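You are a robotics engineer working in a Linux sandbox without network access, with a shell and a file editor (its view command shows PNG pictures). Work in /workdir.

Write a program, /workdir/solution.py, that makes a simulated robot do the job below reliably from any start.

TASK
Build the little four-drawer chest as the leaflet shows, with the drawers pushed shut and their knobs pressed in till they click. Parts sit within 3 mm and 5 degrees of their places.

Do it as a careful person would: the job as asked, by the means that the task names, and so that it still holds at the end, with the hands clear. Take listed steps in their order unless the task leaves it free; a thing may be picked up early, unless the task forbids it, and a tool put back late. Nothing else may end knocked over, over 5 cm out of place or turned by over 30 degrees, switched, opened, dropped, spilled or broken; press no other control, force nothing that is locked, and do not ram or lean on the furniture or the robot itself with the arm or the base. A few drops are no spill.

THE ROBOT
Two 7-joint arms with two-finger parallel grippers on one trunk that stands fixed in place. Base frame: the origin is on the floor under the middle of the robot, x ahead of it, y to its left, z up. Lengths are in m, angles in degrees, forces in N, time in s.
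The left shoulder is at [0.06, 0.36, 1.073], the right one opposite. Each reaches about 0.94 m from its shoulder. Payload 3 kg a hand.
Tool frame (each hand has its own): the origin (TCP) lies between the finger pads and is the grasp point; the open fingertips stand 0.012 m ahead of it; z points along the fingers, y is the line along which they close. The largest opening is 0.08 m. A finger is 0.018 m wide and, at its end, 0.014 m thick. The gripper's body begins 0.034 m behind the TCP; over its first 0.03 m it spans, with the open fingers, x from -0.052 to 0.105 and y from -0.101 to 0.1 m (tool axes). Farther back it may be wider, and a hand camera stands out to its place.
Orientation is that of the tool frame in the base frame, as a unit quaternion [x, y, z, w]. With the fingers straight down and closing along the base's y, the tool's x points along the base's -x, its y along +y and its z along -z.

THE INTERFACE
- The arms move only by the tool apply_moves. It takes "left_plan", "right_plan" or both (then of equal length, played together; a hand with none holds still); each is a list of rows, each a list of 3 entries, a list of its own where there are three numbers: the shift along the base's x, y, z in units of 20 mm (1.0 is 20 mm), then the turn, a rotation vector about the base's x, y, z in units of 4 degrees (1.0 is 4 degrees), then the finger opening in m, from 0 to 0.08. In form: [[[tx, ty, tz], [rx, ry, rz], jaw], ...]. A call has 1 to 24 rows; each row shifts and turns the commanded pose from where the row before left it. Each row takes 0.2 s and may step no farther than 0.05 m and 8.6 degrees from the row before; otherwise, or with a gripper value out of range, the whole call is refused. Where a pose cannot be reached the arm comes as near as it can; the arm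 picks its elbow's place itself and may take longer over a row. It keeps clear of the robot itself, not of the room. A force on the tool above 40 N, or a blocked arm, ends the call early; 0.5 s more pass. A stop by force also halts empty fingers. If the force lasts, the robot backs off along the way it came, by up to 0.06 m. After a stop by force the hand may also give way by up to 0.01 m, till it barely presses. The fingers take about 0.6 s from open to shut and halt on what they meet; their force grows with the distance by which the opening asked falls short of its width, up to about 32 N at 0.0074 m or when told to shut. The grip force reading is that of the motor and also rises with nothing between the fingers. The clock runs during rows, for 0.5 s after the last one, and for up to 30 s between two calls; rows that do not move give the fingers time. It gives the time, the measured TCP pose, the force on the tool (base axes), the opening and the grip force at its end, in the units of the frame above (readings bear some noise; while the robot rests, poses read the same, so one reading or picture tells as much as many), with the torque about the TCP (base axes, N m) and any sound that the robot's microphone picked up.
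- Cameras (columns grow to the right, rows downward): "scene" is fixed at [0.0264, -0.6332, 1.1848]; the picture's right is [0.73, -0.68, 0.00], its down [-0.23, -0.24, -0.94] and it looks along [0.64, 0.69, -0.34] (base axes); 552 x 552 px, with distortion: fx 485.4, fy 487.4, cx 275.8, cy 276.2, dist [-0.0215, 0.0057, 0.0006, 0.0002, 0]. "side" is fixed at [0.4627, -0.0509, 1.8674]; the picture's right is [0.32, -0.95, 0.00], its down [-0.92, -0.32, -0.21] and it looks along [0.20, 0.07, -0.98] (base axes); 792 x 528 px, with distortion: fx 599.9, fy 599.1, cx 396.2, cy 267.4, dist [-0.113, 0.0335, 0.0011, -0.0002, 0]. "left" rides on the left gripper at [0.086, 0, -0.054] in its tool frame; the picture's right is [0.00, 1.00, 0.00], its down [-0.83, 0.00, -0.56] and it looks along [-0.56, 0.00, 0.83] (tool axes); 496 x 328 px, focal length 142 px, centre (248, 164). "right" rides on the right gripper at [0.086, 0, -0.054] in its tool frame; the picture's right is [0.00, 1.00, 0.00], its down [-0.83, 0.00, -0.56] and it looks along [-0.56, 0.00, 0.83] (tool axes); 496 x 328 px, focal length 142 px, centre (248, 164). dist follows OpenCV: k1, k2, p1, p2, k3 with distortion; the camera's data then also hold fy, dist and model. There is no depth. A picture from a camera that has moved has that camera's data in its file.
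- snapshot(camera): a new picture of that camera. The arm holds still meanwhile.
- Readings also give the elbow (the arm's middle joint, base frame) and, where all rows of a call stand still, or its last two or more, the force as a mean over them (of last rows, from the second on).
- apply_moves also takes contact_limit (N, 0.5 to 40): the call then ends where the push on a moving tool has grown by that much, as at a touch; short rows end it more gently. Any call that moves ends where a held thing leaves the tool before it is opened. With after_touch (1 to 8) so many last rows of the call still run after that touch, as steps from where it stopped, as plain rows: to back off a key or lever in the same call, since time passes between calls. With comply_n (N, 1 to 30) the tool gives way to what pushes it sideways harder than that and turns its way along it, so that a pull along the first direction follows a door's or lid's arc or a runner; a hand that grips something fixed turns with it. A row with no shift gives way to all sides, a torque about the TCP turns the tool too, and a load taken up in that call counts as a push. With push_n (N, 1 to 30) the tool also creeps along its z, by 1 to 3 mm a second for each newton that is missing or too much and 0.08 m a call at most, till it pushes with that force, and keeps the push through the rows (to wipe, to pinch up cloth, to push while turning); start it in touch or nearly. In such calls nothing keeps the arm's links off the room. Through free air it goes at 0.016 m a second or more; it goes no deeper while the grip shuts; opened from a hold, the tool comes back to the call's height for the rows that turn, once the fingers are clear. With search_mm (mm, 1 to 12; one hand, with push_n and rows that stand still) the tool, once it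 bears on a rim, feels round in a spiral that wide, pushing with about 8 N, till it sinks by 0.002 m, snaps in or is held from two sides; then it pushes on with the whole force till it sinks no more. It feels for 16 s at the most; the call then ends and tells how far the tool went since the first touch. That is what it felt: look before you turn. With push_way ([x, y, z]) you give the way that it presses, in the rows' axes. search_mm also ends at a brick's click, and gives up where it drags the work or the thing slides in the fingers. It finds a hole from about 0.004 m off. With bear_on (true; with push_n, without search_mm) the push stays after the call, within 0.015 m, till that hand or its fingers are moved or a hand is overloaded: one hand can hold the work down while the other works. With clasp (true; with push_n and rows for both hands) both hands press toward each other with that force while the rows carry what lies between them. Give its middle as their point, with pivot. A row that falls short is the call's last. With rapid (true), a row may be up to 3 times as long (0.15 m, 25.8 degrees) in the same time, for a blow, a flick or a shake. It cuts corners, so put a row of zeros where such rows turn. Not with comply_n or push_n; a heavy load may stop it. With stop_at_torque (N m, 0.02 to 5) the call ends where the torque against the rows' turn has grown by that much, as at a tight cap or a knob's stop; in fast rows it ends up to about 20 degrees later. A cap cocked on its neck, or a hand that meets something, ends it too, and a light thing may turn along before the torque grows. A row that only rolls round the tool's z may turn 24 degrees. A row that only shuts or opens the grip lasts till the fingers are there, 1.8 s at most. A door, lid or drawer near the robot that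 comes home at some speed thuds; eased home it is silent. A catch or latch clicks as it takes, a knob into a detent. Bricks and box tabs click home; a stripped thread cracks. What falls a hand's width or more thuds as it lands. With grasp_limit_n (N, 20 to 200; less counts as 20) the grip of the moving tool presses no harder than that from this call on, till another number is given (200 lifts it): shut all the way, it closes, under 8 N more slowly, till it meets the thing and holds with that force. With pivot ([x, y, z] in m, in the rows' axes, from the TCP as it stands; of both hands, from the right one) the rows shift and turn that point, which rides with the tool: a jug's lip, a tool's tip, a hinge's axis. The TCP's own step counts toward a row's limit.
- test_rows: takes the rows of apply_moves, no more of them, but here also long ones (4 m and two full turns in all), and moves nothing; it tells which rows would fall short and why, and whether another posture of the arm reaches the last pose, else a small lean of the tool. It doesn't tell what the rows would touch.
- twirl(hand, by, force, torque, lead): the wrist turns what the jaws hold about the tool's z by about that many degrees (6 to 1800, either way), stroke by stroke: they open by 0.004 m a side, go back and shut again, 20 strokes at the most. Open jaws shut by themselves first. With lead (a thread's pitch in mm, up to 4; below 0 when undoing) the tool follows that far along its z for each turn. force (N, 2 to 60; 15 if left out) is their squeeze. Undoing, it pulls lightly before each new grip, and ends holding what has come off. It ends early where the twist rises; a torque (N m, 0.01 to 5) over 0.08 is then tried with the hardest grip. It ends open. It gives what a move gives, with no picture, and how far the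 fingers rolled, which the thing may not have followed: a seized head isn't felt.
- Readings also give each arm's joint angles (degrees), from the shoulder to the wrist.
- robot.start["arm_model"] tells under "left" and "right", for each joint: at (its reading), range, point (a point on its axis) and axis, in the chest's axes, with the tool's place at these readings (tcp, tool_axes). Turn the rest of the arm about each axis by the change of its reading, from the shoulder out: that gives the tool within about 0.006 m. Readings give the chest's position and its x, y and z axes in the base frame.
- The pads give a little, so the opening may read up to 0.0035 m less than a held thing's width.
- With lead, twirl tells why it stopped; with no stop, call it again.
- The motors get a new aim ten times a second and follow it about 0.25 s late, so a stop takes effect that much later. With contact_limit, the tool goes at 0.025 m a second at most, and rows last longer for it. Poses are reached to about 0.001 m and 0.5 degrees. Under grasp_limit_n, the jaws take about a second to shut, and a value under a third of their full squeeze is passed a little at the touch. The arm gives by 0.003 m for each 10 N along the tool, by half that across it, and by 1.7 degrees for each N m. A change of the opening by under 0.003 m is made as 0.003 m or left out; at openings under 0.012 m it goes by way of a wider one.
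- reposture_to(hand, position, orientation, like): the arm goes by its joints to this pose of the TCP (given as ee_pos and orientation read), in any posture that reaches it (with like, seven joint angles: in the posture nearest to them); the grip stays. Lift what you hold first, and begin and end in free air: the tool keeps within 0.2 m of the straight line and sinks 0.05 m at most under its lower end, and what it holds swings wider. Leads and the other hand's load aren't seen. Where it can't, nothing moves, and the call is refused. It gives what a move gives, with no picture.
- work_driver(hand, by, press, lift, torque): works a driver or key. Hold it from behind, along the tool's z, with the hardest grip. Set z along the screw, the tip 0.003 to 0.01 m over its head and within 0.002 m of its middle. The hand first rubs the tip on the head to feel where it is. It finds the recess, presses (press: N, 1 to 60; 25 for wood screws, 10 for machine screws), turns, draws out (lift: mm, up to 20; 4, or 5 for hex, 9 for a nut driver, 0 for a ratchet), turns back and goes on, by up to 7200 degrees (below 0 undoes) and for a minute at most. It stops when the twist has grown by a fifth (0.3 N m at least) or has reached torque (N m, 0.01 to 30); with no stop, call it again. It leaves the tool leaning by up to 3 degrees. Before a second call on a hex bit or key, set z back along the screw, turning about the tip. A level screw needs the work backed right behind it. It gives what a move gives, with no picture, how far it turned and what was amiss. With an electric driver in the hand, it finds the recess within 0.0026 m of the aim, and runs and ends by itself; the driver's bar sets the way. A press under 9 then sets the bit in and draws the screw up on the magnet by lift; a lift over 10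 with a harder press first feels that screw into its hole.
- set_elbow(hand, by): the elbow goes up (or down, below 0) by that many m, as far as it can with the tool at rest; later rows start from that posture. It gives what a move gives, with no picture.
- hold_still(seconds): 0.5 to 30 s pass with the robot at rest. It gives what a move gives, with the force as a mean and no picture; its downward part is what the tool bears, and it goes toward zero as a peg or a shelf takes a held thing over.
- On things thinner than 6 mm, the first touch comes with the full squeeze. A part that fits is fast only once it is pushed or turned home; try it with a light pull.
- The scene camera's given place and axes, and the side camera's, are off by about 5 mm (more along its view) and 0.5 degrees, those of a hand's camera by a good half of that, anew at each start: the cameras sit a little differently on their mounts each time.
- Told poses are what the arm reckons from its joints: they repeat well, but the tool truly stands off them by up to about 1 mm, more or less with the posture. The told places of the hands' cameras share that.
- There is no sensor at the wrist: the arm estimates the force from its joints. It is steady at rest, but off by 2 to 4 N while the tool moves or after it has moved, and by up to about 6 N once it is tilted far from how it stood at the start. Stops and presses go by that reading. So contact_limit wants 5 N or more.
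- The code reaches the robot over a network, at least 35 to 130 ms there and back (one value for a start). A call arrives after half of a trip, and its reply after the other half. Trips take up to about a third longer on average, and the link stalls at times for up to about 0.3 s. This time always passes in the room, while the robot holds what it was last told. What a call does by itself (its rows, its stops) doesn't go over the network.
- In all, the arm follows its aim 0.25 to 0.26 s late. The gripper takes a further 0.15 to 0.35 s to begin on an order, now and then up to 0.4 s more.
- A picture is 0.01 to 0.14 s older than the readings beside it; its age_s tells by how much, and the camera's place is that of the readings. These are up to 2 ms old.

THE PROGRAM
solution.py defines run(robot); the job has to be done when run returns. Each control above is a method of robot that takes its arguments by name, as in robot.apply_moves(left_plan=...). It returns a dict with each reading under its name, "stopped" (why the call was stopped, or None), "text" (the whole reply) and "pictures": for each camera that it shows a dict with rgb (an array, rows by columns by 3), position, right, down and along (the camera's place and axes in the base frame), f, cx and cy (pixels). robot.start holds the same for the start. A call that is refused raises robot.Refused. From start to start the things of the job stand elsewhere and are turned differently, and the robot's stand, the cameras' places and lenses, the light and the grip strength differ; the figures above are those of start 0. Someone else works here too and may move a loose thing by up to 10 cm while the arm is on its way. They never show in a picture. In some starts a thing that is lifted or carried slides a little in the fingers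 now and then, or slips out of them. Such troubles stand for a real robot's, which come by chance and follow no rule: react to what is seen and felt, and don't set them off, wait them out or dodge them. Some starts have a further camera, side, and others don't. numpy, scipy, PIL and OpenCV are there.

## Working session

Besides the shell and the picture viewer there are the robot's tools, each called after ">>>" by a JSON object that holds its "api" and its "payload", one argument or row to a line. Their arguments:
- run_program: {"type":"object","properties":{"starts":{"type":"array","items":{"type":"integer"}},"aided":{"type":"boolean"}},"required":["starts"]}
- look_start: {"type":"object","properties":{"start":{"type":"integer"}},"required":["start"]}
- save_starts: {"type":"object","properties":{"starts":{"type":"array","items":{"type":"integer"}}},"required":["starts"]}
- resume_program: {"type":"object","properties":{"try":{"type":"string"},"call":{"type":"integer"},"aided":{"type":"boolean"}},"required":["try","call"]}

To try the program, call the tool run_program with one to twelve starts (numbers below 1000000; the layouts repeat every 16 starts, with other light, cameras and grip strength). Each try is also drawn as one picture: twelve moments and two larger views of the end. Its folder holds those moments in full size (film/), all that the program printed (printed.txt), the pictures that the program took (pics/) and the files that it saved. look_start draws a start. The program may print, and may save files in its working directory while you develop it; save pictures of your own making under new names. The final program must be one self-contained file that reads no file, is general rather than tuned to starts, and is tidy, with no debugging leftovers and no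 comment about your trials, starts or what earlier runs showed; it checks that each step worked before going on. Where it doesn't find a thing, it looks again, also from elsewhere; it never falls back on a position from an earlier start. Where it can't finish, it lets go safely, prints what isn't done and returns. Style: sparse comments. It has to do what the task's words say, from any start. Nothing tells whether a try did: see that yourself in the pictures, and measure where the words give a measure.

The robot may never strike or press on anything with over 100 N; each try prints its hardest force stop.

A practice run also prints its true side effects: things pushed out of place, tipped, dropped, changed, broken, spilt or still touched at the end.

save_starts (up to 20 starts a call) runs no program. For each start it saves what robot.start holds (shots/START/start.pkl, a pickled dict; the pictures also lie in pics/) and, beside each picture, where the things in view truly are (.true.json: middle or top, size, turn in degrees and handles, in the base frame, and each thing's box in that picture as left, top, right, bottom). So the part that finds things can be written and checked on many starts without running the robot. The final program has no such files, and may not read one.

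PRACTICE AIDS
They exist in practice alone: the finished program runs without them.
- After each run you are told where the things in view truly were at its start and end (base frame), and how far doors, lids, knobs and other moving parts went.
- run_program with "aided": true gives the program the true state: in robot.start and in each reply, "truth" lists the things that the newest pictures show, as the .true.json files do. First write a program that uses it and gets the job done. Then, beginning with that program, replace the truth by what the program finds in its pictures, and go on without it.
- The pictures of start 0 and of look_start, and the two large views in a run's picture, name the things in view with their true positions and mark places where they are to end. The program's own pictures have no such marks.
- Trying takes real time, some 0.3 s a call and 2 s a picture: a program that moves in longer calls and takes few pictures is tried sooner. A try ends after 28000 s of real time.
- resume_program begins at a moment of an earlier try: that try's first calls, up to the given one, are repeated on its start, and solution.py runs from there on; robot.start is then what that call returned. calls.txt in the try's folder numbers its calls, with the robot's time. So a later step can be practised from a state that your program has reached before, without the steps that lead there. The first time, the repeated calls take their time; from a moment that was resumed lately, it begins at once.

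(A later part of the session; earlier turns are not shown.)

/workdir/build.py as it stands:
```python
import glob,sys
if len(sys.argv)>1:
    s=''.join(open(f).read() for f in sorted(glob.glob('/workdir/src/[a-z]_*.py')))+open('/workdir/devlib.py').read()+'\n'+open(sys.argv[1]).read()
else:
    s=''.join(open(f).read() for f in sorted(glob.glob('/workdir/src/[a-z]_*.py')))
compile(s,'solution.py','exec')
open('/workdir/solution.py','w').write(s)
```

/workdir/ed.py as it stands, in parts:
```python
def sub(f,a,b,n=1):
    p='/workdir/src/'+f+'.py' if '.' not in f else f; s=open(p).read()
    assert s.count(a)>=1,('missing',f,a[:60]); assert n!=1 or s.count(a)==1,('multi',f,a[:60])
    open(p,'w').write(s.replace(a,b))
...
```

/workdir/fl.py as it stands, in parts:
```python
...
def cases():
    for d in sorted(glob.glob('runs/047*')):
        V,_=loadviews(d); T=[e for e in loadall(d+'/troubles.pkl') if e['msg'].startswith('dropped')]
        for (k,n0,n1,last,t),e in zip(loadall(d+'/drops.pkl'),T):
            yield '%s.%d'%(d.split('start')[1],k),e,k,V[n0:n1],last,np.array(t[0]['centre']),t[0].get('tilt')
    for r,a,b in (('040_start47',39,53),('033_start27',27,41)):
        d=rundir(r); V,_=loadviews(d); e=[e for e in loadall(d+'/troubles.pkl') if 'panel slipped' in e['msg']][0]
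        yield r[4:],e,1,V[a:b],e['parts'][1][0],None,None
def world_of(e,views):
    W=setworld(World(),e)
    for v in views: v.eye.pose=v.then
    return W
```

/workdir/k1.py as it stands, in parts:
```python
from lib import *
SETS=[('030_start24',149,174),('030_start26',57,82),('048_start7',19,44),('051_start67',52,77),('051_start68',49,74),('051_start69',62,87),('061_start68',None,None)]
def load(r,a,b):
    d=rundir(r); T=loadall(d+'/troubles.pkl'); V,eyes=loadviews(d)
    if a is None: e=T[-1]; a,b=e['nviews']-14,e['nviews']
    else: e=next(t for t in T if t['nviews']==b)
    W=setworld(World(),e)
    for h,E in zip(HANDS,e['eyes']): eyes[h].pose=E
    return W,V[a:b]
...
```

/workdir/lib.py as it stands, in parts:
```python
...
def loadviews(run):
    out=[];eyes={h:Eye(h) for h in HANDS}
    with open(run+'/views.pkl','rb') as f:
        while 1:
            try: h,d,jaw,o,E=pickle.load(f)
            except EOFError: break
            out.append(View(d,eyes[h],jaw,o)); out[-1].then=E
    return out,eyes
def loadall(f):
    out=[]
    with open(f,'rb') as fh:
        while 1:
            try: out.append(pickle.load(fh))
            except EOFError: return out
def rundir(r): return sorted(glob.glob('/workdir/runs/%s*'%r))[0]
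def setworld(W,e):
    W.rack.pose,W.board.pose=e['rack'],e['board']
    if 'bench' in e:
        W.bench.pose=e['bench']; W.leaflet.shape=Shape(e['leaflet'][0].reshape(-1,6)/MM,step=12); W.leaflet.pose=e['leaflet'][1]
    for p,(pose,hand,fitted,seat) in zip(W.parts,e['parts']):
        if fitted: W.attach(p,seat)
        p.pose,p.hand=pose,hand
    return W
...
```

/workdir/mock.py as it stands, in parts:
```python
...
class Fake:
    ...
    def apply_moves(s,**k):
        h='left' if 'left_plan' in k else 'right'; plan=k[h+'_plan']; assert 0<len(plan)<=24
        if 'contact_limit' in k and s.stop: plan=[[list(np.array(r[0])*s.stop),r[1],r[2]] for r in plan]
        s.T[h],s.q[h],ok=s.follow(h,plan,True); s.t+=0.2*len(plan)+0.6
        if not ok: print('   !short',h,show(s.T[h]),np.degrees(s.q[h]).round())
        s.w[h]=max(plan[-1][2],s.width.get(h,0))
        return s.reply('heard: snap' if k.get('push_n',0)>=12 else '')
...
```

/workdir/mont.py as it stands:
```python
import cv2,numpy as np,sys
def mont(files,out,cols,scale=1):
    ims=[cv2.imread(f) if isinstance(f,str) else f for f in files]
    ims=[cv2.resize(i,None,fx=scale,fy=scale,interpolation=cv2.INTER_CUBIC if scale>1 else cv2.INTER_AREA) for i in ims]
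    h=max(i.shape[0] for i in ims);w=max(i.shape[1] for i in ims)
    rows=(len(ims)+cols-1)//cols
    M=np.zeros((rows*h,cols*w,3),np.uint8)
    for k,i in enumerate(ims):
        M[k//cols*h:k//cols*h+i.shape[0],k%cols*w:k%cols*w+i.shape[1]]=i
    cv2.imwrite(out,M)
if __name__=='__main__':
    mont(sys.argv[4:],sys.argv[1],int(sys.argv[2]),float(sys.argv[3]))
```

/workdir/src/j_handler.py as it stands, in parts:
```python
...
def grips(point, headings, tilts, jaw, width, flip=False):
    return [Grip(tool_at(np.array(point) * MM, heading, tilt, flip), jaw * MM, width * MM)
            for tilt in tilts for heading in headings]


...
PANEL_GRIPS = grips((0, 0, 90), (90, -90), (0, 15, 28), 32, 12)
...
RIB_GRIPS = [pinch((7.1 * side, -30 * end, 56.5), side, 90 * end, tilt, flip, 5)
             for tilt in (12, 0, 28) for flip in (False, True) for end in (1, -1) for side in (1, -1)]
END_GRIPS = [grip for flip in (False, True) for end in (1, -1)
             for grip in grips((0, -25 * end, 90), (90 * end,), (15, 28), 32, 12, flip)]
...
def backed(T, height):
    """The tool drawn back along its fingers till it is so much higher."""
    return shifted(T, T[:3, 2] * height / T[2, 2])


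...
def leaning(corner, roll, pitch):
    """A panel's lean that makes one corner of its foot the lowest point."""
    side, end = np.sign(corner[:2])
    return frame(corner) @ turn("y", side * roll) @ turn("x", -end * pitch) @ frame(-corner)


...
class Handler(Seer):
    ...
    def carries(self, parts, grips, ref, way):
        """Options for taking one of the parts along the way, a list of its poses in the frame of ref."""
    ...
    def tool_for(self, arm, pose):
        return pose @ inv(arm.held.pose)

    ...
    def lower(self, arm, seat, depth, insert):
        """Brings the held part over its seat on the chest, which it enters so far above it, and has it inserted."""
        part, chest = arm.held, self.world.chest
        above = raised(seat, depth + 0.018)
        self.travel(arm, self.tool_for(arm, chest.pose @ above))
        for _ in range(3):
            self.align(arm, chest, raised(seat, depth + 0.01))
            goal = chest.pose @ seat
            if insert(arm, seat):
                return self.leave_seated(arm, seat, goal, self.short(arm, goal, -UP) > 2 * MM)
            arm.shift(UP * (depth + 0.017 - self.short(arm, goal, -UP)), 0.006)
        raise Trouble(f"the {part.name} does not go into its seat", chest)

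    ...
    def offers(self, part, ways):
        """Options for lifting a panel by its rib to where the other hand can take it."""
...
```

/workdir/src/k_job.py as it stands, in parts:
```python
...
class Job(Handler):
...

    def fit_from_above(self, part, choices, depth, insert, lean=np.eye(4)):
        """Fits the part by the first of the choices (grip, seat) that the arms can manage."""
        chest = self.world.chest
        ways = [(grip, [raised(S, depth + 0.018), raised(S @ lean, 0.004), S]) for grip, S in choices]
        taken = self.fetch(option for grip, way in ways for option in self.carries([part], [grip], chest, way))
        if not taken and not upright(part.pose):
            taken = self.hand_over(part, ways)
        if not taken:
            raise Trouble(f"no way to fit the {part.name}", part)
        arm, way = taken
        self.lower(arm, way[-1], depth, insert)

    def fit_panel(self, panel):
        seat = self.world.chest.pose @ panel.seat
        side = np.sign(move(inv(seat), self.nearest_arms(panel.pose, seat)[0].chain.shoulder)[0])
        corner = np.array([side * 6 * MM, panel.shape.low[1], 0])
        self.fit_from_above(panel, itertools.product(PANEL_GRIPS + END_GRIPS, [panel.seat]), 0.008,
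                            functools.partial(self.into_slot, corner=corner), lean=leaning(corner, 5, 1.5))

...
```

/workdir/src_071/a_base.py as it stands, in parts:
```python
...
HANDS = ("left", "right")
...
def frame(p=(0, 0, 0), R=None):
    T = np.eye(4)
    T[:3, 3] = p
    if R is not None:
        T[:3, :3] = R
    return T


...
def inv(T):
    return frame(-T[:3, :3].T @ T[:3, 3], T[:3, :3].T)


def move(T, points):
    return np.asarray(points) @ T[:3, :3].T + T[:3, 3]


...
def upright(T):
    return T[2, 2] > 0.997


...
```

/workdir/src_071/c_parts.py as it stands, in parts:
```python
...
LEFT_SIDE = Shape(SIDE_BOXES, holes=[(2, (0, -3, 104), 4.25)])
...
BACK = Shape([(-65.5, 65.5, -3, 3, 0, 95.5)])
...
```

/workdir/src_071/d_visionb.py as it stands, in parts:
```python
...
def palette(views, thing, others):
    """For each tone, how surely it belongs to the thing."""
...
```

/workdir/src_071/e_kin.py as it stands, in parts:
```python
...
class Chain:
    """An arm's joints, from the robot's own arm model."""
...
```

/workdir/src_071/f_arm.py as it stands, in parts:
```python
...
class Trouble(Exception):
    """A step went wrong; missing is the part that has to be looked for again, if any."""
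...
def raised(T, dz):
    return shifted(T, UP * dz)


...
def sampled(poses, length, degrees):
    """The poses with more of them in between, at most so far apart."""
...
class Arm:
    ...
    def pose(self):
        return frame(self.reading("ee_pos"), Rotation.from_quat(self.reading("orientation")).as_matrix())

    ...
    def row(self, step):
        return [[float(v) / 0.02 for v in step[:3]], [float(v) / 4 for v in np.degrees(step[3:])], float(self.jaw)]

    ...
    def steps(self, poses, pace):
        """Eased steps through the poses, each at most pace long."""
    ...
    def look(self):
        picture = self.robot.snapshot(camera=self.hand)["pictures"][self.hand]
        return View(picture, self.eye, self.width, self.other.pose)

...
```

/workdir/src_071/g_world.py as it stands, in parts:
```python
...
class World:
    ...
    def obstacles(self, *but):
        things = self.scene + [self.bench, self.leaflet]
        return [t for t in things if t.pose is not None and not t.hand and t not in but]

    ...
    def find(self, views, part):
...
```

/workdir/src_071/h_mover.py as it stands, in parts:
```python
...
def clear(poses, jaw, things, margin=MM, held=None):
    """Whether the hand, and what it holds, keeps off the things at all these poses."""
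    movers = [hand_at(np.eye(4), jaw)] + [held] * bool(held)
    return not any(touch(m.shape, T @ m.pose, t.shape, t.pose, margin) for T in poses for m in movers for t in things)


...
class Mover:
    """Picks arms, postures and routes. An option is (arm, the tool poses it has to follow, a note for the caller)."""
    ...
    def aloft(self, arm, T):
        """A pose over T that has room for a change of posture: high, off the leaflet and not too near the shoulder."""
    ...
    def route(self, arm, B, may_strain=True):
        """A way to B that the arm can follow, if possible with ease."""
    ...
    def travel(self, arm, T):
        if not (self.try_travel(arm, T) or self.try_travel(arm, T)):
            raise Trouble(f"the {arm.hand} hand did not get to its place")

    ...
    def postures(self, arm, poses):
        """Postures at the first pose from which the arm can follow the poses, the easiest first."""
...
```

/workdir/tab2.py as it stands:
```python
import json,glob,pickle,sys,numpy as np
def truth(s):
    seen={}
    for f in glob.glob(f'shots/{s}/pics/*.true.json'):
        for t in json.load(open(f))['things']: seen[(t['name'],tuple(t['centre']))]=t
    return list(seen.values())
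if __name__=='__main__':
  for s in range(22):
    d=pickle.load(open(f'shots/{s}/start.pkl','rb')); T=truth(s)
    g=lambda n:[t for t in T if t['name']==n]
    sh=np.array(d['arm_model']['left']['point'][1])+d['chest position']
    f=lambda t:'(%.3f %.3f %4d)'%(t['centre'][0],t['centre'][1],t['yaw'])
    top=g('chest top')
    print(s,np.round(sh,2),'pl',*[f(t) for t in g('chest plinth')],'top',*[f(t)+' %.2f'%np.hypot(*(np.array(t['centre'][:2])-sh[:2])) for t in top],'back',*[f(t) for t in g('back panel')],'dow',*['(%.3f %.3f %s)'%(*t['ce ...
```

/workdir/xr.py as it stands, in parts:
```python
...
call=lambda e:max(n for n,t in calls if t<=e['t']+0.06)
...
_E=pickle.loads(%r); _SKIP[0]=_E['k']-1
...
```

```bash
cd /workdir && grep -l "find_fallen\|033_start27" *.py | grep -v solution; for f in $(grep -l "033_start27" [a-w]*.py | grep -v "solution\|k1" | tail -2); do echo "== $f"; cat $f | head -40; done; cat mock.py | head -70
```

```text
f2.py
fl.py
== f2.py
from fl import *
import time,sys
def tones(rgb):
    r, g, b = np.moveaxis(np.log(np.maximum(rgb, 0) + 8), -1, 0)
    return np.ravel_multi_index(np.array([(g - 2) / 0.2, (r - b + 0.4) / 0.06, (2 * g - r - b + 0.4) / 0.04], int), (24,)*3, mode="clip")
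def spread_of(bins):
    h=ndimage.gaussian_filter(np.bincount(bins.ravel(), minlength=24**3).reshape(24,24,24).astype(np.float32),(1.5,1,1)).ravel()
    return h/(h.sum()+1e-6)
def inner(shape,n=200):
    p=np.random.default_rng(0).uniform(shape.low,shape.high,(8*n,3))
    return p[shape.holds(p)][:n]
def palette(views,part,scene):
    pts=move(part.pose,inner(part.shape)); others=[t for t in scene if t is not part]
    own=np.concatenate([tones(v.sample(v.project(pts)[None]))[0][v.sees(pts,others)] for v in views])
    a,b=spread_of(own),spread_of(np.array([tones(v.rgb[:BODY_ROW:2,::2]) for v in views]))
    return a/(a+b+1e-5)
def allcases():
    ds={d.split('start')[1]:d for d in glob.glob('runs/047*')}; cache={}
    for name,e,k,views,last,c,tilt in cases():
        d=ds[name.split('.')[0]] if '.' in name else glob.glob('runs/*'+name)[-1] if 0 else (ds[name.split('.')[0]] if '.' in name else rundir({'start47':'040_start47','start27':'033_start27'}[name]))
        if d not in cache:
            V,_=loadviews(d); e0=loadall(d+'/events.pkl')[0]; cache={d:(V[4:min(15,e0['n'])],e0)}
        yield name,e,k,views,last,c,tilt,cache[d]
if __name__=='__main__':
  ims=[]
  for name,e,k,views,last,c,tilt,(SV,e0) in allcases():
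    W0=setworld(World(),e0)
    for v in SV: v.eye.pose=e['eyes'][HANDS.index(v.eye.hand)]
    P=palette(SV,W0.parts[k],W0.scene)
    W=world_of(e,views); c=c if c is not None else last[:3,3]
    def q(v):
        u=v.project(c[None])[0]; return np.hypot(*(u-(248,130)))/142*0.15+np.linalg.norm(v.camera[:3,3]-c)
    v=sorted(views,key=q)[1]; L=P[tones(v.rgb)]
    im=np.vstack([np.clip(255*(v.rgb/255)**0.7,0,255)[:268,::-1,::-1][::-1],np.dstack([L*255]*3)[:268,::-1][::-1]]).astype(np.uint8)
    im=cv2.resize(im,None,fx=0.55,fy=0.55,interpolation=cv2.INTER_AREA); cv2.putText(im,name+v.eye.hand[0],(4,16),0,0.55,(0,255,255),1); ims.append(im)
  while len(ims)%7: ims.append(0*ims[0])
  cv2.imwrite('/tmp/a.png',np.vstack([np.hstack(ims[i:i+7]) for i in range(0,len(ims),7)]))
== fl.py
"""cases of fallen parts"""
from lib import *
def cases():
    for d in sorted(glob.glob('runs/047*')):
        V,_=loadviews(d); T=[e for e in loadall(d+'/troubles.pkl') if e['msg'].startswith('dropped')]
        for (k,n0,n1,last,t),e in zip(loadall(d+'/drops.pkl'),T):
            yield '%s.%d'%(d.split('start')[1],k),e,k,V[n0:n1],last,np.array(t[0]['centre']),t[0].get('tilt')
    for r,a,b in (('040_start47',39,53),('033_start27',27,41)):
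        d=rundir(r); V,_=loadviews(d); e=[e for e in loadall(d+'/troubles.pkl') if 'panel slipped' in e['msg']][0]
        yield r[4:],e,1,V[a:b],e['parts'][1][0],None,None
def world_of(e,views):
    W=setworld(World(),e)
    for v in views: v.eye.pose=v.then
    return W
"""kinematic mock: perfect perception, own IK. python3 mock.py starts..."""
from lib import *
import sys,time
from tab2 import truth
class Refused(Exception): pass
class Fake:
    Refused=Refused
    def __init__(s,n):
        s.start=pickle.load(open(f'shots/{n}/start.pkl','rb')); st=s.start
        chest=frame(st['chest position'],np.array(st['chest axes']).T)
        s.ch={h:Chain(st['arm_model'][h],chest) for h in HANDS}; s.q={h:np.radians(st[h+'_joint angles']) for h in HANDS}
        s.T={h:frame(st[h+'_ee_pos'],Rotation.from_quat(st[h+'_orientation']).as_matrix()) for h in HANDS}; s.w={h:0.08 for h in HANDS}; s.t=0; s.log=[]; s.rep=0
    def follow(s,h,plan,fine):
        T,q=s.T[h],s.q[h][None]; ok=True
        for r in plan:
            B=nudged(T,np.r_[np.array(r[0])*0.02,np.radians(r[1])*4])
            if fine: assert np.linalg.norm(r[0])<=2.5001 and np.linalg.norm(r[1])<=2.1501,r
            for X in sampled([T,B],0.05,12)[1:]:
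                q,re_,_=s.ch[h].solve(X,q,5)
                if not re_[0] or s.ch[h].margin(q)[0]<8: q,re_,_=s.ch[h].solve(X,q,40)
                ok&=bool(re_[0])
            T=B
        return T,q[0],ok
    def reply(s,text=''):
        d={'stopped':None,'text':text,'time_s':s.t}
        for h in HANDS: d.update({h+'_ee_pos':s.T[h][:3,3],h+'_orientation':Rotation.from_matrix(s.T[h][:3,:3]).as_quat(),h+'_joint angles':np.degrees(s.q[h]),h+'_gripper_width':s.w[h]})
        return d
    def apply_moves(s,**k):
        h='left' if 'left_plan' in k else 'right'; plan=k[h+'_plan']; assert 0<len(plan)<=24
        if 'contact_limit' in k and s.stop: plan=[[list(np.array(r[0])*s.stop),r[1],r[2]] for r in plan]
        s.T[h],s.q[h],ok=s.follow(h,plan,True); s.t+=0.2*len(plan)+0.6
        if not ok: print('   !short',h,show(s.T[h]),np.degrees(s.q[h]).round())
        s.w[h]=max(plan[-1][2],s.width.get(h,0))
        return s.reply('heard: snap' if k.get('push_n',0)>=12 else '')
    width={}; stop=None
    def test_rows(s,**k):
        h='left' if 'left_plan' in k else 'right'; assert len(k[h+'_plan'])<=24
        return {'text':'' if s.follow(h,k[h+'_plan'],False)[2] else 'fall short'}
    def set_elbow(s,hand,by):
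        q=s.q[hand].copy(); q[2]*=0.3; q2,ok,_=s.ch[hand].solve(s.T[hand],q[None],30)
        if ok[0]: s.q[hand]=q2[0]
        return s.reply()
    def reposture_to(s,hand,position,orientation,like):
        T=frame(position,Rotation.from_quat(orientation).as_matrix()); q,ok,_=s.ch[hand].solve(T,np.radians([like]),40)
        if not ok[0]: raise Refused()
        s.T[hand],s.q[hand]=T,q[0]; s.t+=4; s.rep+=1
        return s.reply()
def layout(n):
    th=truth_things(truth(n%16)+truth(n%16+16) if n%16<6 else truth(n%16)); W={}
    for t in th:
        if not any(apart(t.pose,o.pose)[0]<0.004 for o in W.get(t.shape,[])): W.setdefault(t.shape,[]).append(t)
    return W
EDGE={3,7,8,9,11,13,15}
class MockJob(Job):
    def find_bench(s):
        w=s.world; L=layout(s.n); Rb=turn('z',-45 if s.n%16==1 else 0)
        w.rack.pose=L[BACK][0].pose@inv(w.panels[3].home)
        ds=L[DRAWER]; M=ds[0].pose; M=min(ds,key=lambda t:(inv(M)@t.pose)[0,3]).pose; w.board.pose=M@inv(w.drawers[0].home)
        y=move(inv(Rb),(w.rack.pose[:3,3]+w.board.pose[:3,3])/2)[1]
        w.bench.pose=Rb@frame((0.595 if s.n%16 in EDGE else 0.545,y,0.74))
        w.leaflet.shape=Shape(np.array([((0.35 if s.n%16 in EDGE else 0.385)+0.3*z,0.6,-0.4,0.4,z,z+0.03) for z in np.arange(0,0.3,0.03)])/MM,step=12)
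    def survey(s):
        s.views_from(SURVEY); w=s.world; L=layout(s.n); w.leaflet.pose=w.bench.pose
        for p in w.parts:
            if p.holder: p.pose=p.holder.pose@p.home
        w.chest.pose=L[PLINTH][0].pose; w.top.pose=L[TOP][0].pose
        ds=[frame(t.pose[:3,3]) for t in L[DOWEL]]
        if len(ds)<2: ds.append(w.rack.pose@mm(112,0,9))
        for d,T in zip(w.dowels,ds): d.pose=T
    def sight(s,*a,**k): return 0
```

```bash
cd /workdir && export OMP_NUM_THREADS=1 && cat > k3.py <<'E'
"""library of fallen panel poses -> fallen.pkl"""
from fl import *
out=[]
ds={d.split('start')[1]:d for d in glob.glob('runs/047*')}
for name,e,k,views,last,c,tilt in cases():
    if k>4: continue
    d=ds[name.split('.')[0]] if '.' in name else rundir({'start47':'040_start47','start27':'033_start27'}[name])
    V,_=loadviews(d); e0=loadall(d+'/events.pkl')[0]; SV=V[4:min(15,e0['n'])]; W0=setworld(World(),e0)
    for v in SV: v.eye.pose=e['eyes'][HANDS.index(v.eye.hand)]
    W=world_of(e,views); p=W.parts[k]; p.colours=palette(SV,W0.parts[k],W0.obstacles(W0.parts[k])); p.origin=p.holder.pose@p.home; p.pose=last; p.hand=None
    ok=W.find(views,p)
    X=inv(W.chest.pose)@p.pose if ok else np.eye(4)
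    print(name,p.name[:5],ok,'m%.2f'%p.match,'tilt',tilt,'err',None if c is None or not ok else np.round(1e3*(move(p.pose,p.shape.middle)-c)),'mid',np.round(1e3*move(X,p.shape.middle)),'up',np.round(p.pose[2,:3],2) if ok else '',flush=True)
    if ok: out.append((name,d,e,k,p.pose))
for r,i,k in (('061_start68',-1,1),('075_start94',1,3)):
    e=loadall(rundir(r)+'/troubles.pkl')[i]; W=setworld(World(),e); p=W.parts[k]; X=inv(W.chest.pose)@p.pose
    print(r,'mid',np.round(1e3*move(X,p.shape.middle)),'up',np.round(p.pose[2,:3],2)); out.append((r,rundir(r),e,k,p.pose))
pickle.dump(out,open('fallen.pkl','wb'))
E
timeout 560 python3 k3.py
```

```text
0.1 left  True m0.93 tilt 90 err [ 1. -1. -0.] mid [-1.  1. 25.] up [-1.   -0.01  0.  ]
0.2 right True m0.88 tilt 0 err [ 1. -0. -1.] mid [-229.  -46.   61.] up [-0. -0.  1.]
0.3 middl True m0.83 tilt 0 err [-34. 149. -14.] mid [-226.  -53.   61.] up [-0. -0.  1.]
0.4 back  True m0.92 tilt 85 err [ 0.  0. -1.] mid [-78.   3.  42.] up [0.42 0.9  0.09]
12.3 middl True m0.75 tilt 37 err [ 1.  1. -2.] mid [-110.  -24.   64.] up [0.61 0.01 0.79]
14.2 right True m0.86 tilt 0 err [ 0.  0. -1.] mid [-10. -11.  74.] up [-0.  0.  1.]
14.3 middl True m0.94 tilt 74 err [ 1.  1. -2.] mid [-290.  -47.   31.] up [0.96 0.02 0.27]
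14.4 back  True m0.82 tilt 0 err [ 1.  0. -1.] mid [-147.  -37.   57.] up [ 0.01 -0.01  1.  ]
2.2 right True m0.91 tilt 17 err [-0.  0.  0.] mid [-130.  -67.   60.] up [ 0.29 -0.    0.96]
2.3 middl True m0.97 tilt 90 err [ 0. -1. -0.] mid [-239.  -27.   27.] up [1.   0.   0.01]
2.4 back  True m0.81 tilt 90 err [ 0.  0. -0.] mid [-105.  -71.   69.] up [0.9  0.43 0.  ]
7.1 left  True m0.84 tilt 56 err [0. 0. 0.] mid [-102.   24.   57.] up [0.82 0.06 0.56]
7.2 right True m0.82 tilt 0 err [ 0.  0. -0.] mid [15. -4. 75.] up [-0.01 -0.    1.  ]
7.3 middl True m0.87 tilt 73 err [ 1.  0. -1.] mid [-225.  -47.   32.] up [-0.95  0.01  0.3 ]
7.4 back  True m0.98 tilt 99 err [0. 1. 0.] mid [ -7. -56.  34.] up [-0.24  0.96 -0.16]
9.3 middl True m0.91 tilt 0 err [-0.  0. -1.] mid [-204.  -27.   73.] up [ 0.01 -0.    1.  ]
9.4 back  True m0.93 tilt 36 err [-0. -0. -1.] mid [-96.  10.  49.] up [0.01 0.59 0.81]
start47 left  True m0.78 tilt None err None mid [-96.  23.  39.] up [0.99 0.01 0.16]
start27 left  True m0.95 tilt None err None mid [-34.  97.  22.] up [-0.93 -0.35  0.03]
061_start68 mid [-83.  16.  39.] up [ 0.99 -0.01  0.15]
075_start94 mid [30. -4. 62.] up [-0.66 -0.06  0.75]
```

```bash
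cd /workdir && export OMP_NUM_THREADS=1 && sed -n 70,110p mock.py && cat > k4.py <<'E'
from lib import *
import mock,time,sys
def job_of(name,d,e,k,pose):
    n=int(d.split('start')[-1])%16; f=mock.Fake(n); f.start.update({a:v for a,v in e['state'].items() if a!='pictures'})
    for h in HANDS: f.q[h]=np.radians(f.start[h+'_joint angles']); f.T[h]=frame(f.start[h+'_ee_pos'],Rotation.from_quat(f.start[h+'_orientation']).as_matrix())
    chest=frame(f.start['chest position'],np.array(f.start['chest axes']).T); f.ch={h:Chain(f.start['arm_model'][h],chest) for h in HANDS}
    j=Job(f); setworld(j.world,e); j.station=e['station']; p=j.world.parts[k]; p.pose,p.hand=pose,None
    return j,p
CASES=pickle.load(open('fallen.pkl','rb'))
def count(j,options,n=40):
    o=list(itertools.islice(options,n)); return len(o),sum(bool(j.postures(a,[j.aloft(a,P[0])]+P)) for a,P,_ in o)
if __name__=='__main__':
  for c in CASES:
    j,p=job_of(*c); W=j.world
    if upright(p.pose) or p.shape is BACK: continue
    t=time.time(); seat=p.seat; way=[raised(seat,0.026),raised(seat,0.004),seat]
    a=count(j,j.carries([p],PANEL_GRIPS+END_GRIPS,W.chest,way))
    SIDE=[g for flip in (False,True) for end in (1,-1) for z in (90,72) for g in grips((0,-36*end,z),(90*end,),(45,60),32,12,flip)]
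    b=count(j,j.carries([p],SIDE,W.chest,way))
    free=sum(clear(sampled([backed(p.pose@g.pose,0.045),p.pose@g.pose],0.015,9),g.jaw,W.obstacles()) for g in SIDE)
    rib=sum(clear(sampled([backed(p.pose@g.pose,0.045),p.pose@g.pose],0.015,9),g.jaw,W.obstacles()) for g in RIB_GRIPS)
    ways=[(g,way) for g in PANEL_GRIPS+END_GRIPS]
    r=count(j,j.offers(p,ways),3)
    print(c[0],p.name[:5],'tilt %.0f'%np.degrees(np.arccos(p.pose[2,2])),'direct',a,'side',b,'free',free,'rib free',rib,'offers',r,'%.0fs'%(time.time()-t),flush=True)
E
timeout 560 python3 k4.py
```

```text
    def sight(s,*a,**k): return 0
    def search(s,p): pass
    def sight_held(s,v,p): p.match=1
    def back_has_shifted(s,a): return False
    def choose_station(s):
        t=time.time(); super().choose_station(); X=inv(s.world.bench.pose)@s.station@inv(FACING); s.note('station(%.0f %.0f %.0f) %.1fs'%(X[0,3]*1e3,X[1,3]*1e3,yaw_of(X),time.time()-t))
    def note(s,x): print(x,end=' ',flush=True)
    def grasp(s,arm,part,grip):
        s.note('%s:%s%s'%(arm.hand[0].upper(),part.name[:4],'*'*s.robot.rep)); s.robot.rep=0
        g=arm.grip
        def gg(j):
            s.robot.width={arm.hand:grip.width} if j==0 else {}; arm.grip=g; return g(j)
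        arm.grip=gg; super().grasp(arm,part,grip)
    def release(s,arm,away): s.robot.width={}; super().release(arm,away)
    def tamp(s,*a): pass
    def strokes(s,path):
        s.note('stroke(%d)'%len(path)); return super().strokes(path)
    def set_down(s,*a): s.note("down"); super().set_down(*a)
    def steady_chest(s):
        if not s.steadying:
            super().steady_chest(); X=inv(s.world.chest.pose)@s.steadying.pose; s.note('hold(%.0f %.0f t%.0f)'%(X[0,3]*1e3,X[1,3]*1e3,np.degrees(np.arccos(min(1,-X[2,2])))))
Arm.look=lambda s:None
fit=locate=lambda *a,**k:None
import lib; lib.refine=lambda *a:1
import lib; lib.fit=lib.locate=fit; lib.misfit=lambda *a:0; World.slot_contrast=lambda *a:1
if __name__=='__main__':
  for n in map(int,sys.argv[1:]):
    t=time.time(); print('==',n,end=' '); f=Fake(n); j=MockJob(f); j.n=n
    try: j.build(); j.withdraw()
    except Trouble as e: print('TROUBLE',e,end=' ')
    print('| sim %.0f real %.0f'%(f.t,time.time()-t))
0.1 left  tilt 90 direct (0, 0) side (0, 0) free 0 rib free 12 offers (0, 0) 3s
12.3 middl tilt 38 direct (0, 0) side (0, 0) free 0 rib free 0 offers (0, 0) 1s
14.3 middl tilt 74 direct (0, 0) side (0, 0) free 0 rib free 12 offers (3, 1) 1s
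2.2 right tilt 17 direct (0, 0) side (0, 0) free 0 rib free 0 offers (0, 0) 1s
2.3 middl tilt 90 direct (0, 0) side (0, 0) free 0 rib free 0 offers (0, 0) 4s
7.1 left  tilt 56 direct (0, 0) side (0, 0) free 0 rib free 12 offers (3, 3) 1s
7.3 middl tilt 72 direct (0, 0) side (0, 0) free 0 rib free 6 offers (3, 3) 1s
start47 left  tilt 81 direct (0, 0) side (0, 0) free 0 rib free 6 offers (3, 0) 3s
start27 left  tilt 88 direct (0, 0) side (0, 0) free 0 rib free 9 offers (0, 0) 0s
061_start68 left  tilt 81 direct (0, 0) side (0, 0) free 0 rib free 2 offers (0, 0) 1s
075_start94 middl tilt 41 direct (0, 0) side (0, 0) free 0 rib free 0 offers (0, 0) 1s
```

```bash
cd /workdir && cp -r src src_075
python3 - <<'E'
from ed import *
sub('src/k_job.py','''    def fit_from_above(self, part, choices, depth, insert, lean=np.eye(4)):
        """Fits the part by the first of the choices (grip, seat) that the arms can manage."""
        chest = self.world.chest
        ways = [(grip, [raised(S, depth + 0.018), raised(S @ lean, 0.004), S]) for grip, S in choices]
''','''    def fit_from_above(self, part, choices, depth, insert, lean=np.eye(4), aside=0):
        """Fits the part by the first of the choices (grip, seat) that the arms can manage."""
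        chest = self.world.chest
        ways = [(grip, [S @ frame((aside, 0, depth + 0.018)), raised(S @ lean, 0.004), S]) for grip, S in choices]
''')
sub('src/k_job.py','''        arm, way = taken
        self.lower(arm, way[-1], depth, insert)

    def fit_panel(self, panel):
''','''        arm, (above, _, seat) = taken
        self.travel(arm, self.tool_for(arm, chest.pose @ above))
        self.lower(arm, seat, depth, insert)

    def fit_panel(self, panel):
        """It comes down over the plinth's flat face, not over the edges of its slot."""
''')
sub('src/k_job.py','''functools.partial(self.into_slot, corner=corner), lean=leaning(corner, 5, 1.5))''','''functools.partial(self.into_slot, corner=corner), leaning(corner, 5, 1.5),
                            0.022 if panel.shape is LEFT_SIDE else -0.022)''')
sub('src/j_handler.py','''        """Brings the held part over its seat on the chest, which it enters so far above it, and has it inserted."""
        part, chest = arm.held, self.world.chest
        above = raised(seat, depth + 0.018)
        self.travel(arm, self.tool_for(arm, chest.pose @ above))
''','''        """Aligns the held part over its seat on the chest, which it enters so far above it, and has it inserted."""
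        part, chest = arm.held, self.world.chest
''')
E
cat > h5.py <<'E'
# test only: the fingers open while a panel comes down over the plinth
_tr=Mover.travel; _DROPPED=[]; _RNG=np.random.default_rng(int(_E['t']*10))
def _tr2(self,arm,T):
    p=arm.held
    if p in self.world.panels[:3] and p not in _DROPPED:
        way=self.route(arm,T)
        if way and way[-2][2,3]>T[2,3]+0.04:
            _DROPPED.append(p); last=arm.steps(way,0.03); k=len(last)-int(_RNG.integers(4,8))
            rows=[arm.row(s) for s in last[:k+3]]
            for r in rows[k:]: r[2]=0.016
            while rows: arm.call('apply_moves',**{arm.hand+'_plan':rows[:len(rows)%24 or 24]}) if len(rows)>24 else arm.state.update(self.robot.apply_moves(**{arm.hand+'_plan':rows})); rows=rows[len(rows)%24 or 24:]
            arm.aim=arm.pose; arm.held=None; p.pose,p.hand=arm.pose@p.pose,None; arm.jaw=0.016
            v=arm.look(); t=[t for t in v.truth or [] if t['name']==p.name]
            print('DROP',p.name[:4],len(last)-k,np.round(1e3*move(inv(self.world.chest.pose),t[0]['centre'])) if t else None,t and t[0]['tilt'])
            raise Trouble('dropped the '+p.name,p)
    _tr(self,arm,T)
Mover.travel=_tr2
E
python3 xr.py 075_start95 4 h5.py 6; export OMP_NUM_THREADS=1; python3 mock.py 0 1
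```

```text
075_start95 call 152 fit_panel
== 0 station(135 21 0) 0.2s stroke(39) L:left L:righ L:midd L:back L:dowe L:dowe L:top hold(0 42 t0) R:draw R:draw R:draw R:draw down hold(-0 42 t0) R:draw R:knob R:knob R:knob R:knob down hold(-0 42 t0) R:knob | sim 666 real 16
== 1 station(100 8 20) 8.1s R:dowe* down stroke(27) R:left R:righ R:midd R:back R:dowe R:dowe R:top hold(-65 45 t30) R:draw R:draw down hold(-65 45 t30) R:draw* R:draw down hold(-65 45 t30) R:draw* R:draw down hold(-65 45 t30) R:draw* R:knob R:knob down hold(-65 45 t30) R:knob** R:knob down hold(-65 45 t30) R:knob R:knob down hold(-65 45 t30) R:knob** | sim 908 real 57
```

>>> {"api": "resume_program", "payload": {
  "try": "075_start95",
  "call": 152,
  "aided": true
}}

```text
start 95: the program ran to its end; ended at 420 s after 178 calls; force stops 0; side effects: none; picture: runs/076_start95/film.png
truly, at the start (base frame, m): chest plinth middle [0.837, -0.005, 0.751], turned -89.0 degrees; left side panel middle [0.674, 0.374, 0.801], turned -91.0 degrees; right side panel middle [0.672, 0.25, 0.801], turned -91.0 degrees; middle panel middle [0.67, 0.312, 0.801], turned -91.0 degrees; back panel middle [0.682, 0.172, 0.797], turned -1.0 degrees; dowel middle [0.685, -0.006, 0.755], turned -61.0 degrees; dowel middle [0.683, 0.049, 0.755], turned 57.0 degrees; chest top middle [0.835, 0.314, 0.768], turned -91.0 degrees; small drawer middle [0.805, -0.172, 0.771], turned -83.0 degrees; small drawer middle [0.814, -0.244, 0.771], turned -83.0 degrees; small drawer middle [0.823, -0.317, 0.771], turned -83.0 degrees; small drawer middle [0.832, -0.389, 0.771], turned -83.0 degrees; drawer knob middle [0.681, -0.187, 0.758], turned -83.0 degrees; drawer knob middle [0.69, -0.259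, 0.758], turned -83.0 degrees; drawer knob middle [0.698, -0.331, 0.758], turned -83.0 degrees; drawer knob middle [0.707, -0.404, 0.758], turned -83.0 degrees
truly, at the end (base frame, m): chest plinth middle [0.723, 0.02, 0.751], turned -90.0 degrees; left side panel middle [0.726, 0.085, 0.806], turned -90.0 degrees; right side panel middle [0.726, -0.044, 0.806], turned -90.0 degrees; middle panel middle [0.72, 0.021, 0.806], turned -90.0 degrees; back panel middle [0.682, 0.172, 0.797], turned -1.0 degrees; dowel middle [0.726, -0.207, 0.764], turned -50.0 degrees; dowel middle [0.628, -0.245, 0.755], turned 56.0 degrees; chest top middle [0.835, 0.314, 0.768], turned -91.0 degrees; small drawer middle [0.805, -0.172, 0.771], turned -83.0 degrees; small drawer middle [0.814, -0.244, 0.771], turned -83.0 degrees; small drawer middle [0.823, -0.317, 0.771], turned -83.0 degrees; small drawer middle [0.832, -0.389, 0.771], turned -83.0 degrees; drawer knob middle [0.681, -0.187, 0.758], turned -83.0 degrees; drawer knob middle [0.69, -0.259, 0.758], turned -83.0 degrees; drawer knob middle [0.698, -0.331, 0.758], turned -83.0 degrees; drawer knob middle [0.707, -0.404, 0.758], turned -83.0 degrees
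DROP left 7 [-42.  48.  75.] 1
trouble: dropped the left side panel
pan259 DROP righ 7 [42. -6. 74.] 0
trouble: dropped the right side panel
pan344 DROP midd 4 [-18.  -5.  73.] 4
trouble: dropped the middle panel
pan419
```

```bash
cd /workdir && python3 xr.py 075_start96 4 h5.py 6
```

```text
075_start96 call 92 fit_panel
```

>>> {"api": "resume_program", "payload": {
  "try": "075_start96",
  "call": 92,
  "aided": true
}}

```text
start 96: the program ran to its end; ended at 856 s after 726 calls; force stops 0; side effects: none; picture: runs/077_start96/film.png
truly, at the start (base frame, m): chest plinth middle [0.708, 0.043, 0.751], turned 106.0 degrees; left side panel middle [0.637, 0.421, 0.801], turned -92.0 degrees; right side panel middle [0.632, 0.297, 0.801], turned -92.0 degrees; middle panel middle [0.632, 0.359, 0.801], turned -92.0 degrees; back panel middle [0.641, 0.218, 0.797], turned -2.0 degrees; dowel middle [0.738, 0.23, 0.764], turned -51.0 degrees; dowel middle [0.643, 0.185, 0.764], turned 33.0 degrees; chest top middle [0.83, 0.371, 0.768], turned 32.0 degrees; small drawer middle [0.782, -0.121, 0.771], turned -90.0 degrees; small drawer middle [0.782, -0.194, 0.771], turned -90.0 degrees; small drawer middle [0.782, -0.267, 0.771], turned -90.0 degrees; small drawer middle [0.782, -0.34, 0.771], turned -90.0 degrees; drawer knob middle [0.656, -0.12, 0.758], turned -90.0 degrees; drawer knob middle [0.656, -0.193, 0.758], turned -90.0 degrees; drawer knob middle [0.656, -0.266, 0.758], turned -90.0 degrees; drawer knob middle [0.656, -0.339, 0.758], turned -90.0 degrees
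truly, at the end (base frame, m): chest plinth middle [0.681, 0.078, 0.751], turned -90.0 degrees; left side panel middle [0.684, 0.142, 0.806], turned -90.0 degrees; right side panel middle [0.676, 0.029, 0.814], turned -92.0 degrees; middle panel middle [0.632, 0.359, 0.801], turned -92.0 degrees; back panel middle [0.641, 0.218, 0.797], turned -2.0 degrees; dowel middle [0.738, 0.23, 0.764], turned -51.0 degrees; dowel middle [0.643, 0.185, 0.764], turned 33.0 degrees; chest top middle [0.83, 0.371, 0.768], turned 32.0 degrees; small drawer middle [0.782, -0.121, 0.771], turned -90.0 degrees; small drawer middle [0.782, -0.194, 0.771], turned -90.0 degrees; small drawer middle [0.782, -0.267, 0.771], turned -90.0 degrees; small drawer middle [0.782, -0.34, 0.771], turned -90.0 degrees; drawer knob middle [0.656, -0.12, 0.758], turned -90.0 degrees; drawer knob middle [0.656, -0.193, 0.758], turned -90.0 degrees; drawer knob middle [0.656, -0.266, 0.758], turned -90.0 degrees; drawer knob middle [0.656, -0.339, 0.758], turned -90.0 degrees
DROP left 7 [-41.   7.  75.] 0
trouble: dropped the left side panel
pan216 DROP righ 5 [44. -7. 75.] 0
trouble: dropped the right side panel
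trouble: the right side panel does not go into its seat
trouble: the plinth was not found
trouble: the plinth was not found
trouble: the plinth was not found
trouble: the plinth was not found
Not finished: the plinth was not found - not fitted: right side panel, middle panel, back panel, dowel, dowel, top, drawer, drawer, drawer, drawer, knob, knob, knob, knob
```

```bash
cd /workdir && python3 xr.py 075_start97 4 h5.py 6
```

```text
075_start97 call 115 fit_panel
```

```bash
cd /workdir && cat tv.py | head -20; python3 tv.py 077 216 400 | cut -c1-170 | head -120
```

```text
"""compact trace: tv.py run t0 t1 [all]"""
import sys,re,glob
d=sorted(glob.glob('runs/%s*'%sys.argv[1]))[0]; t0,t1=float(sys.argv[2]),float(sys.argv[3]); t=0; full=len(sys.argv)>4
L=open(d+'/trace.txt').read().split('\n'); 
def sq(l):
    l=re.sub(r'\s+',' ',l).replace('[ ','[').replace(' ]',']').replace("'",'').replace('apply ','').replace('contact_limit','cl')
    l=re.sub(r', push_way: \[.*?\]','',l); l=re.sub(r'stopped in row (\d+) \(\w+ hand\): the force on the tool changed.*',r'TOUCH\1',l)
    l=re.sub(r'(\d)\.([ \]])',r'\1\2',l).replace('w0.0','w').replace('r[0 0 ','r[').replace('r[-0 0 ','r[').replace(' side panel','').replace(' panel','')
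    l=re.sub(r'the \w+ tool went since the first touch: ','went',l).replace('push_n','p').replace('search_mm','S').replace('r[0 -0 ','r[').replace('r[-0 -0 ','r[').replace(' TRUE',' T').replace('# sight','#S').replace('# held','#H')
    return l[:150]
for i,l in enumerate(L):
    if not l: continue
    l,_,q=l.partition(' @')
    if sys.argv[-1]=='q': l=re.sub(r' F\[.*','',l)+' '+q.replace(', ',' ')
    l=re.sub(r'(\| )?hardest press of base[^|]*(\| )?','',l)
    if l[0]!='#': t=float(l.split()[0])
    if t0<=t<=t1:
        nxt=L[i+1] if i+1<len(L) else ''
        plain=l[0]!='#' and '{' not in l and re.search(r'w0\.\d+ *$',l)
        if full or not plain or '{' in nxt: print(sq(l))
#S v18 right m0.47 [632.3 294.7 748.8] r[-92.2] T[-0.4 -0.7 0.2]
#S v19 right m0.56 [632.2 294.6 748.9] r[-92.2] T[-0.3 -0.6 0.1]
222.9 l n8 {cl: 6} [632.3 294.3 838.9] r[-179.8 0.1 177.6] F[-0.7 -0.2 0.1] w319 
# TROUBLE dropped the right
#S v24 right m0.55 [675.1 27.3 762.5] r[-0.1 0.4 -91.8] T[0.7 -1.9 -0.5]
#S v25 right m0.55 [675 27 762.5] r[-0.1 0.4 -91.9] T[0.8 -1.6 -0.5]
265.8 l n8 {cl: 6} [675.9 27 852.7] r[179.7 -0.2 178.1] F[0 -1 0.9] w317 
#H v26 right m0.67 off [-0.4 0.3 -0.2] r[0.4 0.1 -0.2] T[0.7 -0.3 -0.9]
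#S v26 plinth m0.68 [683.5 72.5 739.4] r[-90.5] T[0.5 -0.5 0.6]
#H v27 right m0.68 off [-0.3 -0 -0.1] r[0.4 0.1 -0.2] T[1.4 -0.6 -0.8]
#S v27 plinth m0.66 [683.5 72.7 739.6] r[-90.6] T[0.5 -0.7 0.4]
275.2 l n1 [686.5 12.1 859.1] r[-175.1 1 179.9] F[-0.6 1 -1.6] w120 
276.6 l n3 {cl: 5} [687.3 12.4 852] r[-174.5 0.9 179.8] F[-0.3 0.3 -0.1] w120 TOUCH3
279.3 l n11 {p: 6} [684.6 6.2 851.1] r[-179 0.3 179.4] F[-1.2 -2.8 5] w120 
280.5 l n3 {p: 12} [684.5 5.7 850.9] r[-179.1 0.3 179.4] F[-3.5 -1.2 10.7] w120 
#H v28 right m0.61 off [-0.1 -0.5 -0.4] r[0.5 -0 -0.1] T[2.3 -0.8 -0.5]
#S v28 plinth m0.67 [683.9 72.1 739.5] r[-90.4] T[0.1 -1.1 0.5]
#H v29 right m0.61 off [-0.2 -1 -0.6] r[-0.2 -0 -0.1] T[2.6 -0.4 -0.4]
#S v29 plinth m0.65 [683.3 74.3 739.5] r[-90.4] T[-0.3 -1.3 0.5]
#H v30 right m0.63 off [-0.2 1.2 -0.3] r[1.3 -0 -0.2] T[1.4 -0.4 -0.6]
#S v30 plinth m0.65 [683.3 73.8 739.3] r[-90.4] T[-0.3 -0.8 0.7]
#H v31 right m0.60 off [-0.2 -1.2 -0.6] r[-0.3 -0 -0.1] T[2.7 -0.9 -0.3]
#S v31 plinth m0.65 [683.6 74.5 739.6] r[-90.2] T[-0.6 -1.5 0.4]
#H v32 right m0.61 off [-0.1 0.7 -0.2] r[1.1 -0.1 -0.1] T[1.5 -0.5 -0.6]
#S v32 plinth m0.68 [683.2 74.4 739.4] r[-90.4] T[-0.2 -1.4 0.6]
289.2 l n1 [686.7 12.8 860.7] r[-175.1 0.4 179.7] F[-0.7 -1 -2.6] w120 
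290.6 l n3 {cl: 5} [687.2 13.1 852.2] r[-175.3 0.4 179.7] F[0.3 -1.3 0] w120 TOUCH3
293.3 l n11 {p: 6} [685.6 6.7 851] r[-179.9 -0.6 179.8] F[0.6 -2.3 7.1] w120 
294.5 l n3 {p: 12} [685.1 6.5 850.6] r[-179.9 -0.5 179.8] F[-0.9 -2.4 10.7] w120 
#H v33 right m0.60 off [-0.3 3.5 0.1] r[2.6 0.1 -0.1] T[1.3 -1.1 -0.7]
#S v33 plinth m0.63 [683.3 74.2 739.5] r[-90.4] T[-0.3 -1.2 0.5]
#H v34 right m0.72 off [-0.4 4.1 0.1] r[2.8 0.1 -0.2] T[0.7 -0.9 -0.8]
#S v34 plinth m0.61 [682.5 76.2 739.7] r[-90.3] T[0.5 -0.2 0.3]
#H v35 right m0.73 off [-0.4 4.2 0.1] r[2.9 0.1 -0.2] T[-0 -1 -0.5]
#S v35 plinth m0.66 [683.1 76.8 739.6] r[-89.9] T[-0.1 -0.8 0.4]
#H v36 right m0.65 off [-0.4 4 0.2] r[2.9 0.1 -0.2] T[0.4 -0.5 -1.1]
#S v36 plinth m0.68 [682.8 76.5 739.5] r[-90] T[0.2 -0.5 0.5]
300.6 l n1 [686.4 15.1 860] r[-175.1 -1.1 -179.9] F[0.5 -0.4 -1.6] w120 
301.9 l n3 {cl: 5} [686.7 15.1 852.9] r[-175.2 -1.3 -179.9] F[-0.4 -1.2 -0.3] w120 TOUCH3
304.7 l n11 {p: 6} [685 9.4 852.3] r[-179.4 -2.8 -179.6] F[2.1 -1.7 5.8] w120 
305.8 l n3 {p: 12} [685.7 9.5 851.6] r[-179.4 -2.8 -179.6] F[4.3 -0.6 10.4] w120 
#H v37 right m0.60 off [-0.3 3.8 0.3] r[2.5 0 -0.2] T[-0.1 -1 -0.8]
#S v37 plinth m0.61 [683 76.9 739.3] r[-89.9] T[0 -0.9 0.7]
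# TROUBLE the right does not go into its seat
#H v38 right m0.67 off [-0.5 3.8 0.3] r[2.7 0.1 -0.2] T[-0.1 -0.6 -1.2]
310.6 l n1 [675.9 26 912.1] r[179.4 -3.1 178.4] F[1.1 0.3 -0.1] w120 
314.0 l n14 {cl: 5} [676 25.3 852.4] r[179.7 -2.8 178.3] F[-0.4 0.3 0.2] w120 TOUCH14
#S v39 right m0.65 [675.6 27.5 762.5] r[-0.1 0.4 -91.1] T[0.2 -1.1 -0.5]
368.3 r n21 [715.2 -153.3 909.5] r[-179.9 0.1 -180] F[-1.6 0.5 -0.1] w800 
369.6 l set_e n0 {hand: left, by: 0.25} [410 361.2 1089.6] r[-179.5 -0.2 -179.9] F[-0.4 0.6 0.9] w794 left hand out of reach, approached as far as the
```

```bash
cd /workdir && cat > k5.py <<'E'
import glob,re,sys
tot=0
for f in sorted(glob.glob('runs/0[4-9]*/trace.txt')):
    t=open(f).read()
    for blk in t.split('# # ')[1:]:
        if blk.startswith('fit_panel'):
            n=len(re.findall(r"'push_n': 6",blk)); tot+=n>0
            if n>1: print(f[5:16],n,re.findall(r'held v\d+ (\w+)',blk)[0],[m[:25] for m in re.findall('TROUBLE (.*)',blk)][:3])
print(tot)
E
python3 k5.py; grep -n "push_n': 6" runs/077*/trace.txt | head -3 | cut -c1-330
```

```text
043_start34 3 right []
043_start49 3 middle []
043_start58 6 left ['the left side panel does ']
044_start39 2 left []
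044_start46 2 left []
049_start10 2 middle ['the middle panel slipped']
049_start7/ 2 middle ['the middle panel slipped']
060_start70 2 right []
060_start73 2 right []
060_start74 2 right []
061_start75 2 left []
061_start75 2 right []
061_start77 2 left []
061_start78 2 middle []
063_start83 2 middle []
063_start84 2 right []
067_start90 2 right []
067_start91 3 right []
067_start92 2 middle []
075_start96 2 right []
076_start95 2 right ['dropped the right side pa']
077_start96 2 left ['dropped the left side pan']
077_start96 3 right ['dropped the right side pa', 'the right side panel does', 'the plinth was not found']
167
35:197.6 l apply n11 {'push_n': 6, 'push_way': [0, 0, -1]} [685.6 136.  851. ] r[-179.3    0.2  179.2] F[-1.2 -1.2  5. ] w0.0120  @e[29, 25, 128] q[28, 36, -10, 101, 9, 43, 13] M[-0.05, -0.01, 0.02]
54:210.6 l apply n11 {'push_n': 6, 'push_way': [0, 0, -1]} [687.3 138.3 844.6] r[-179.9   -1.3  179.3] F[0.1 1.2 5.2] w0.0120  @e[29, 25, 127] q[28, 38, -10, 99, 9, 45, 13] M[-0.06, 0.51, 0.02]
93:279.3 l apply n11 {'push_n': 6, 'push_way': [0, 0, -1]} [684.6   6.2 851.1] r[-179.     0.3  179.4] F[-1.2 -2.8  5. ] w0.0120  @e[29, 21, 124] q[35, 45, -7, 86, 8, 50, 24] M[0.09, -0.27, 0.15]
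```

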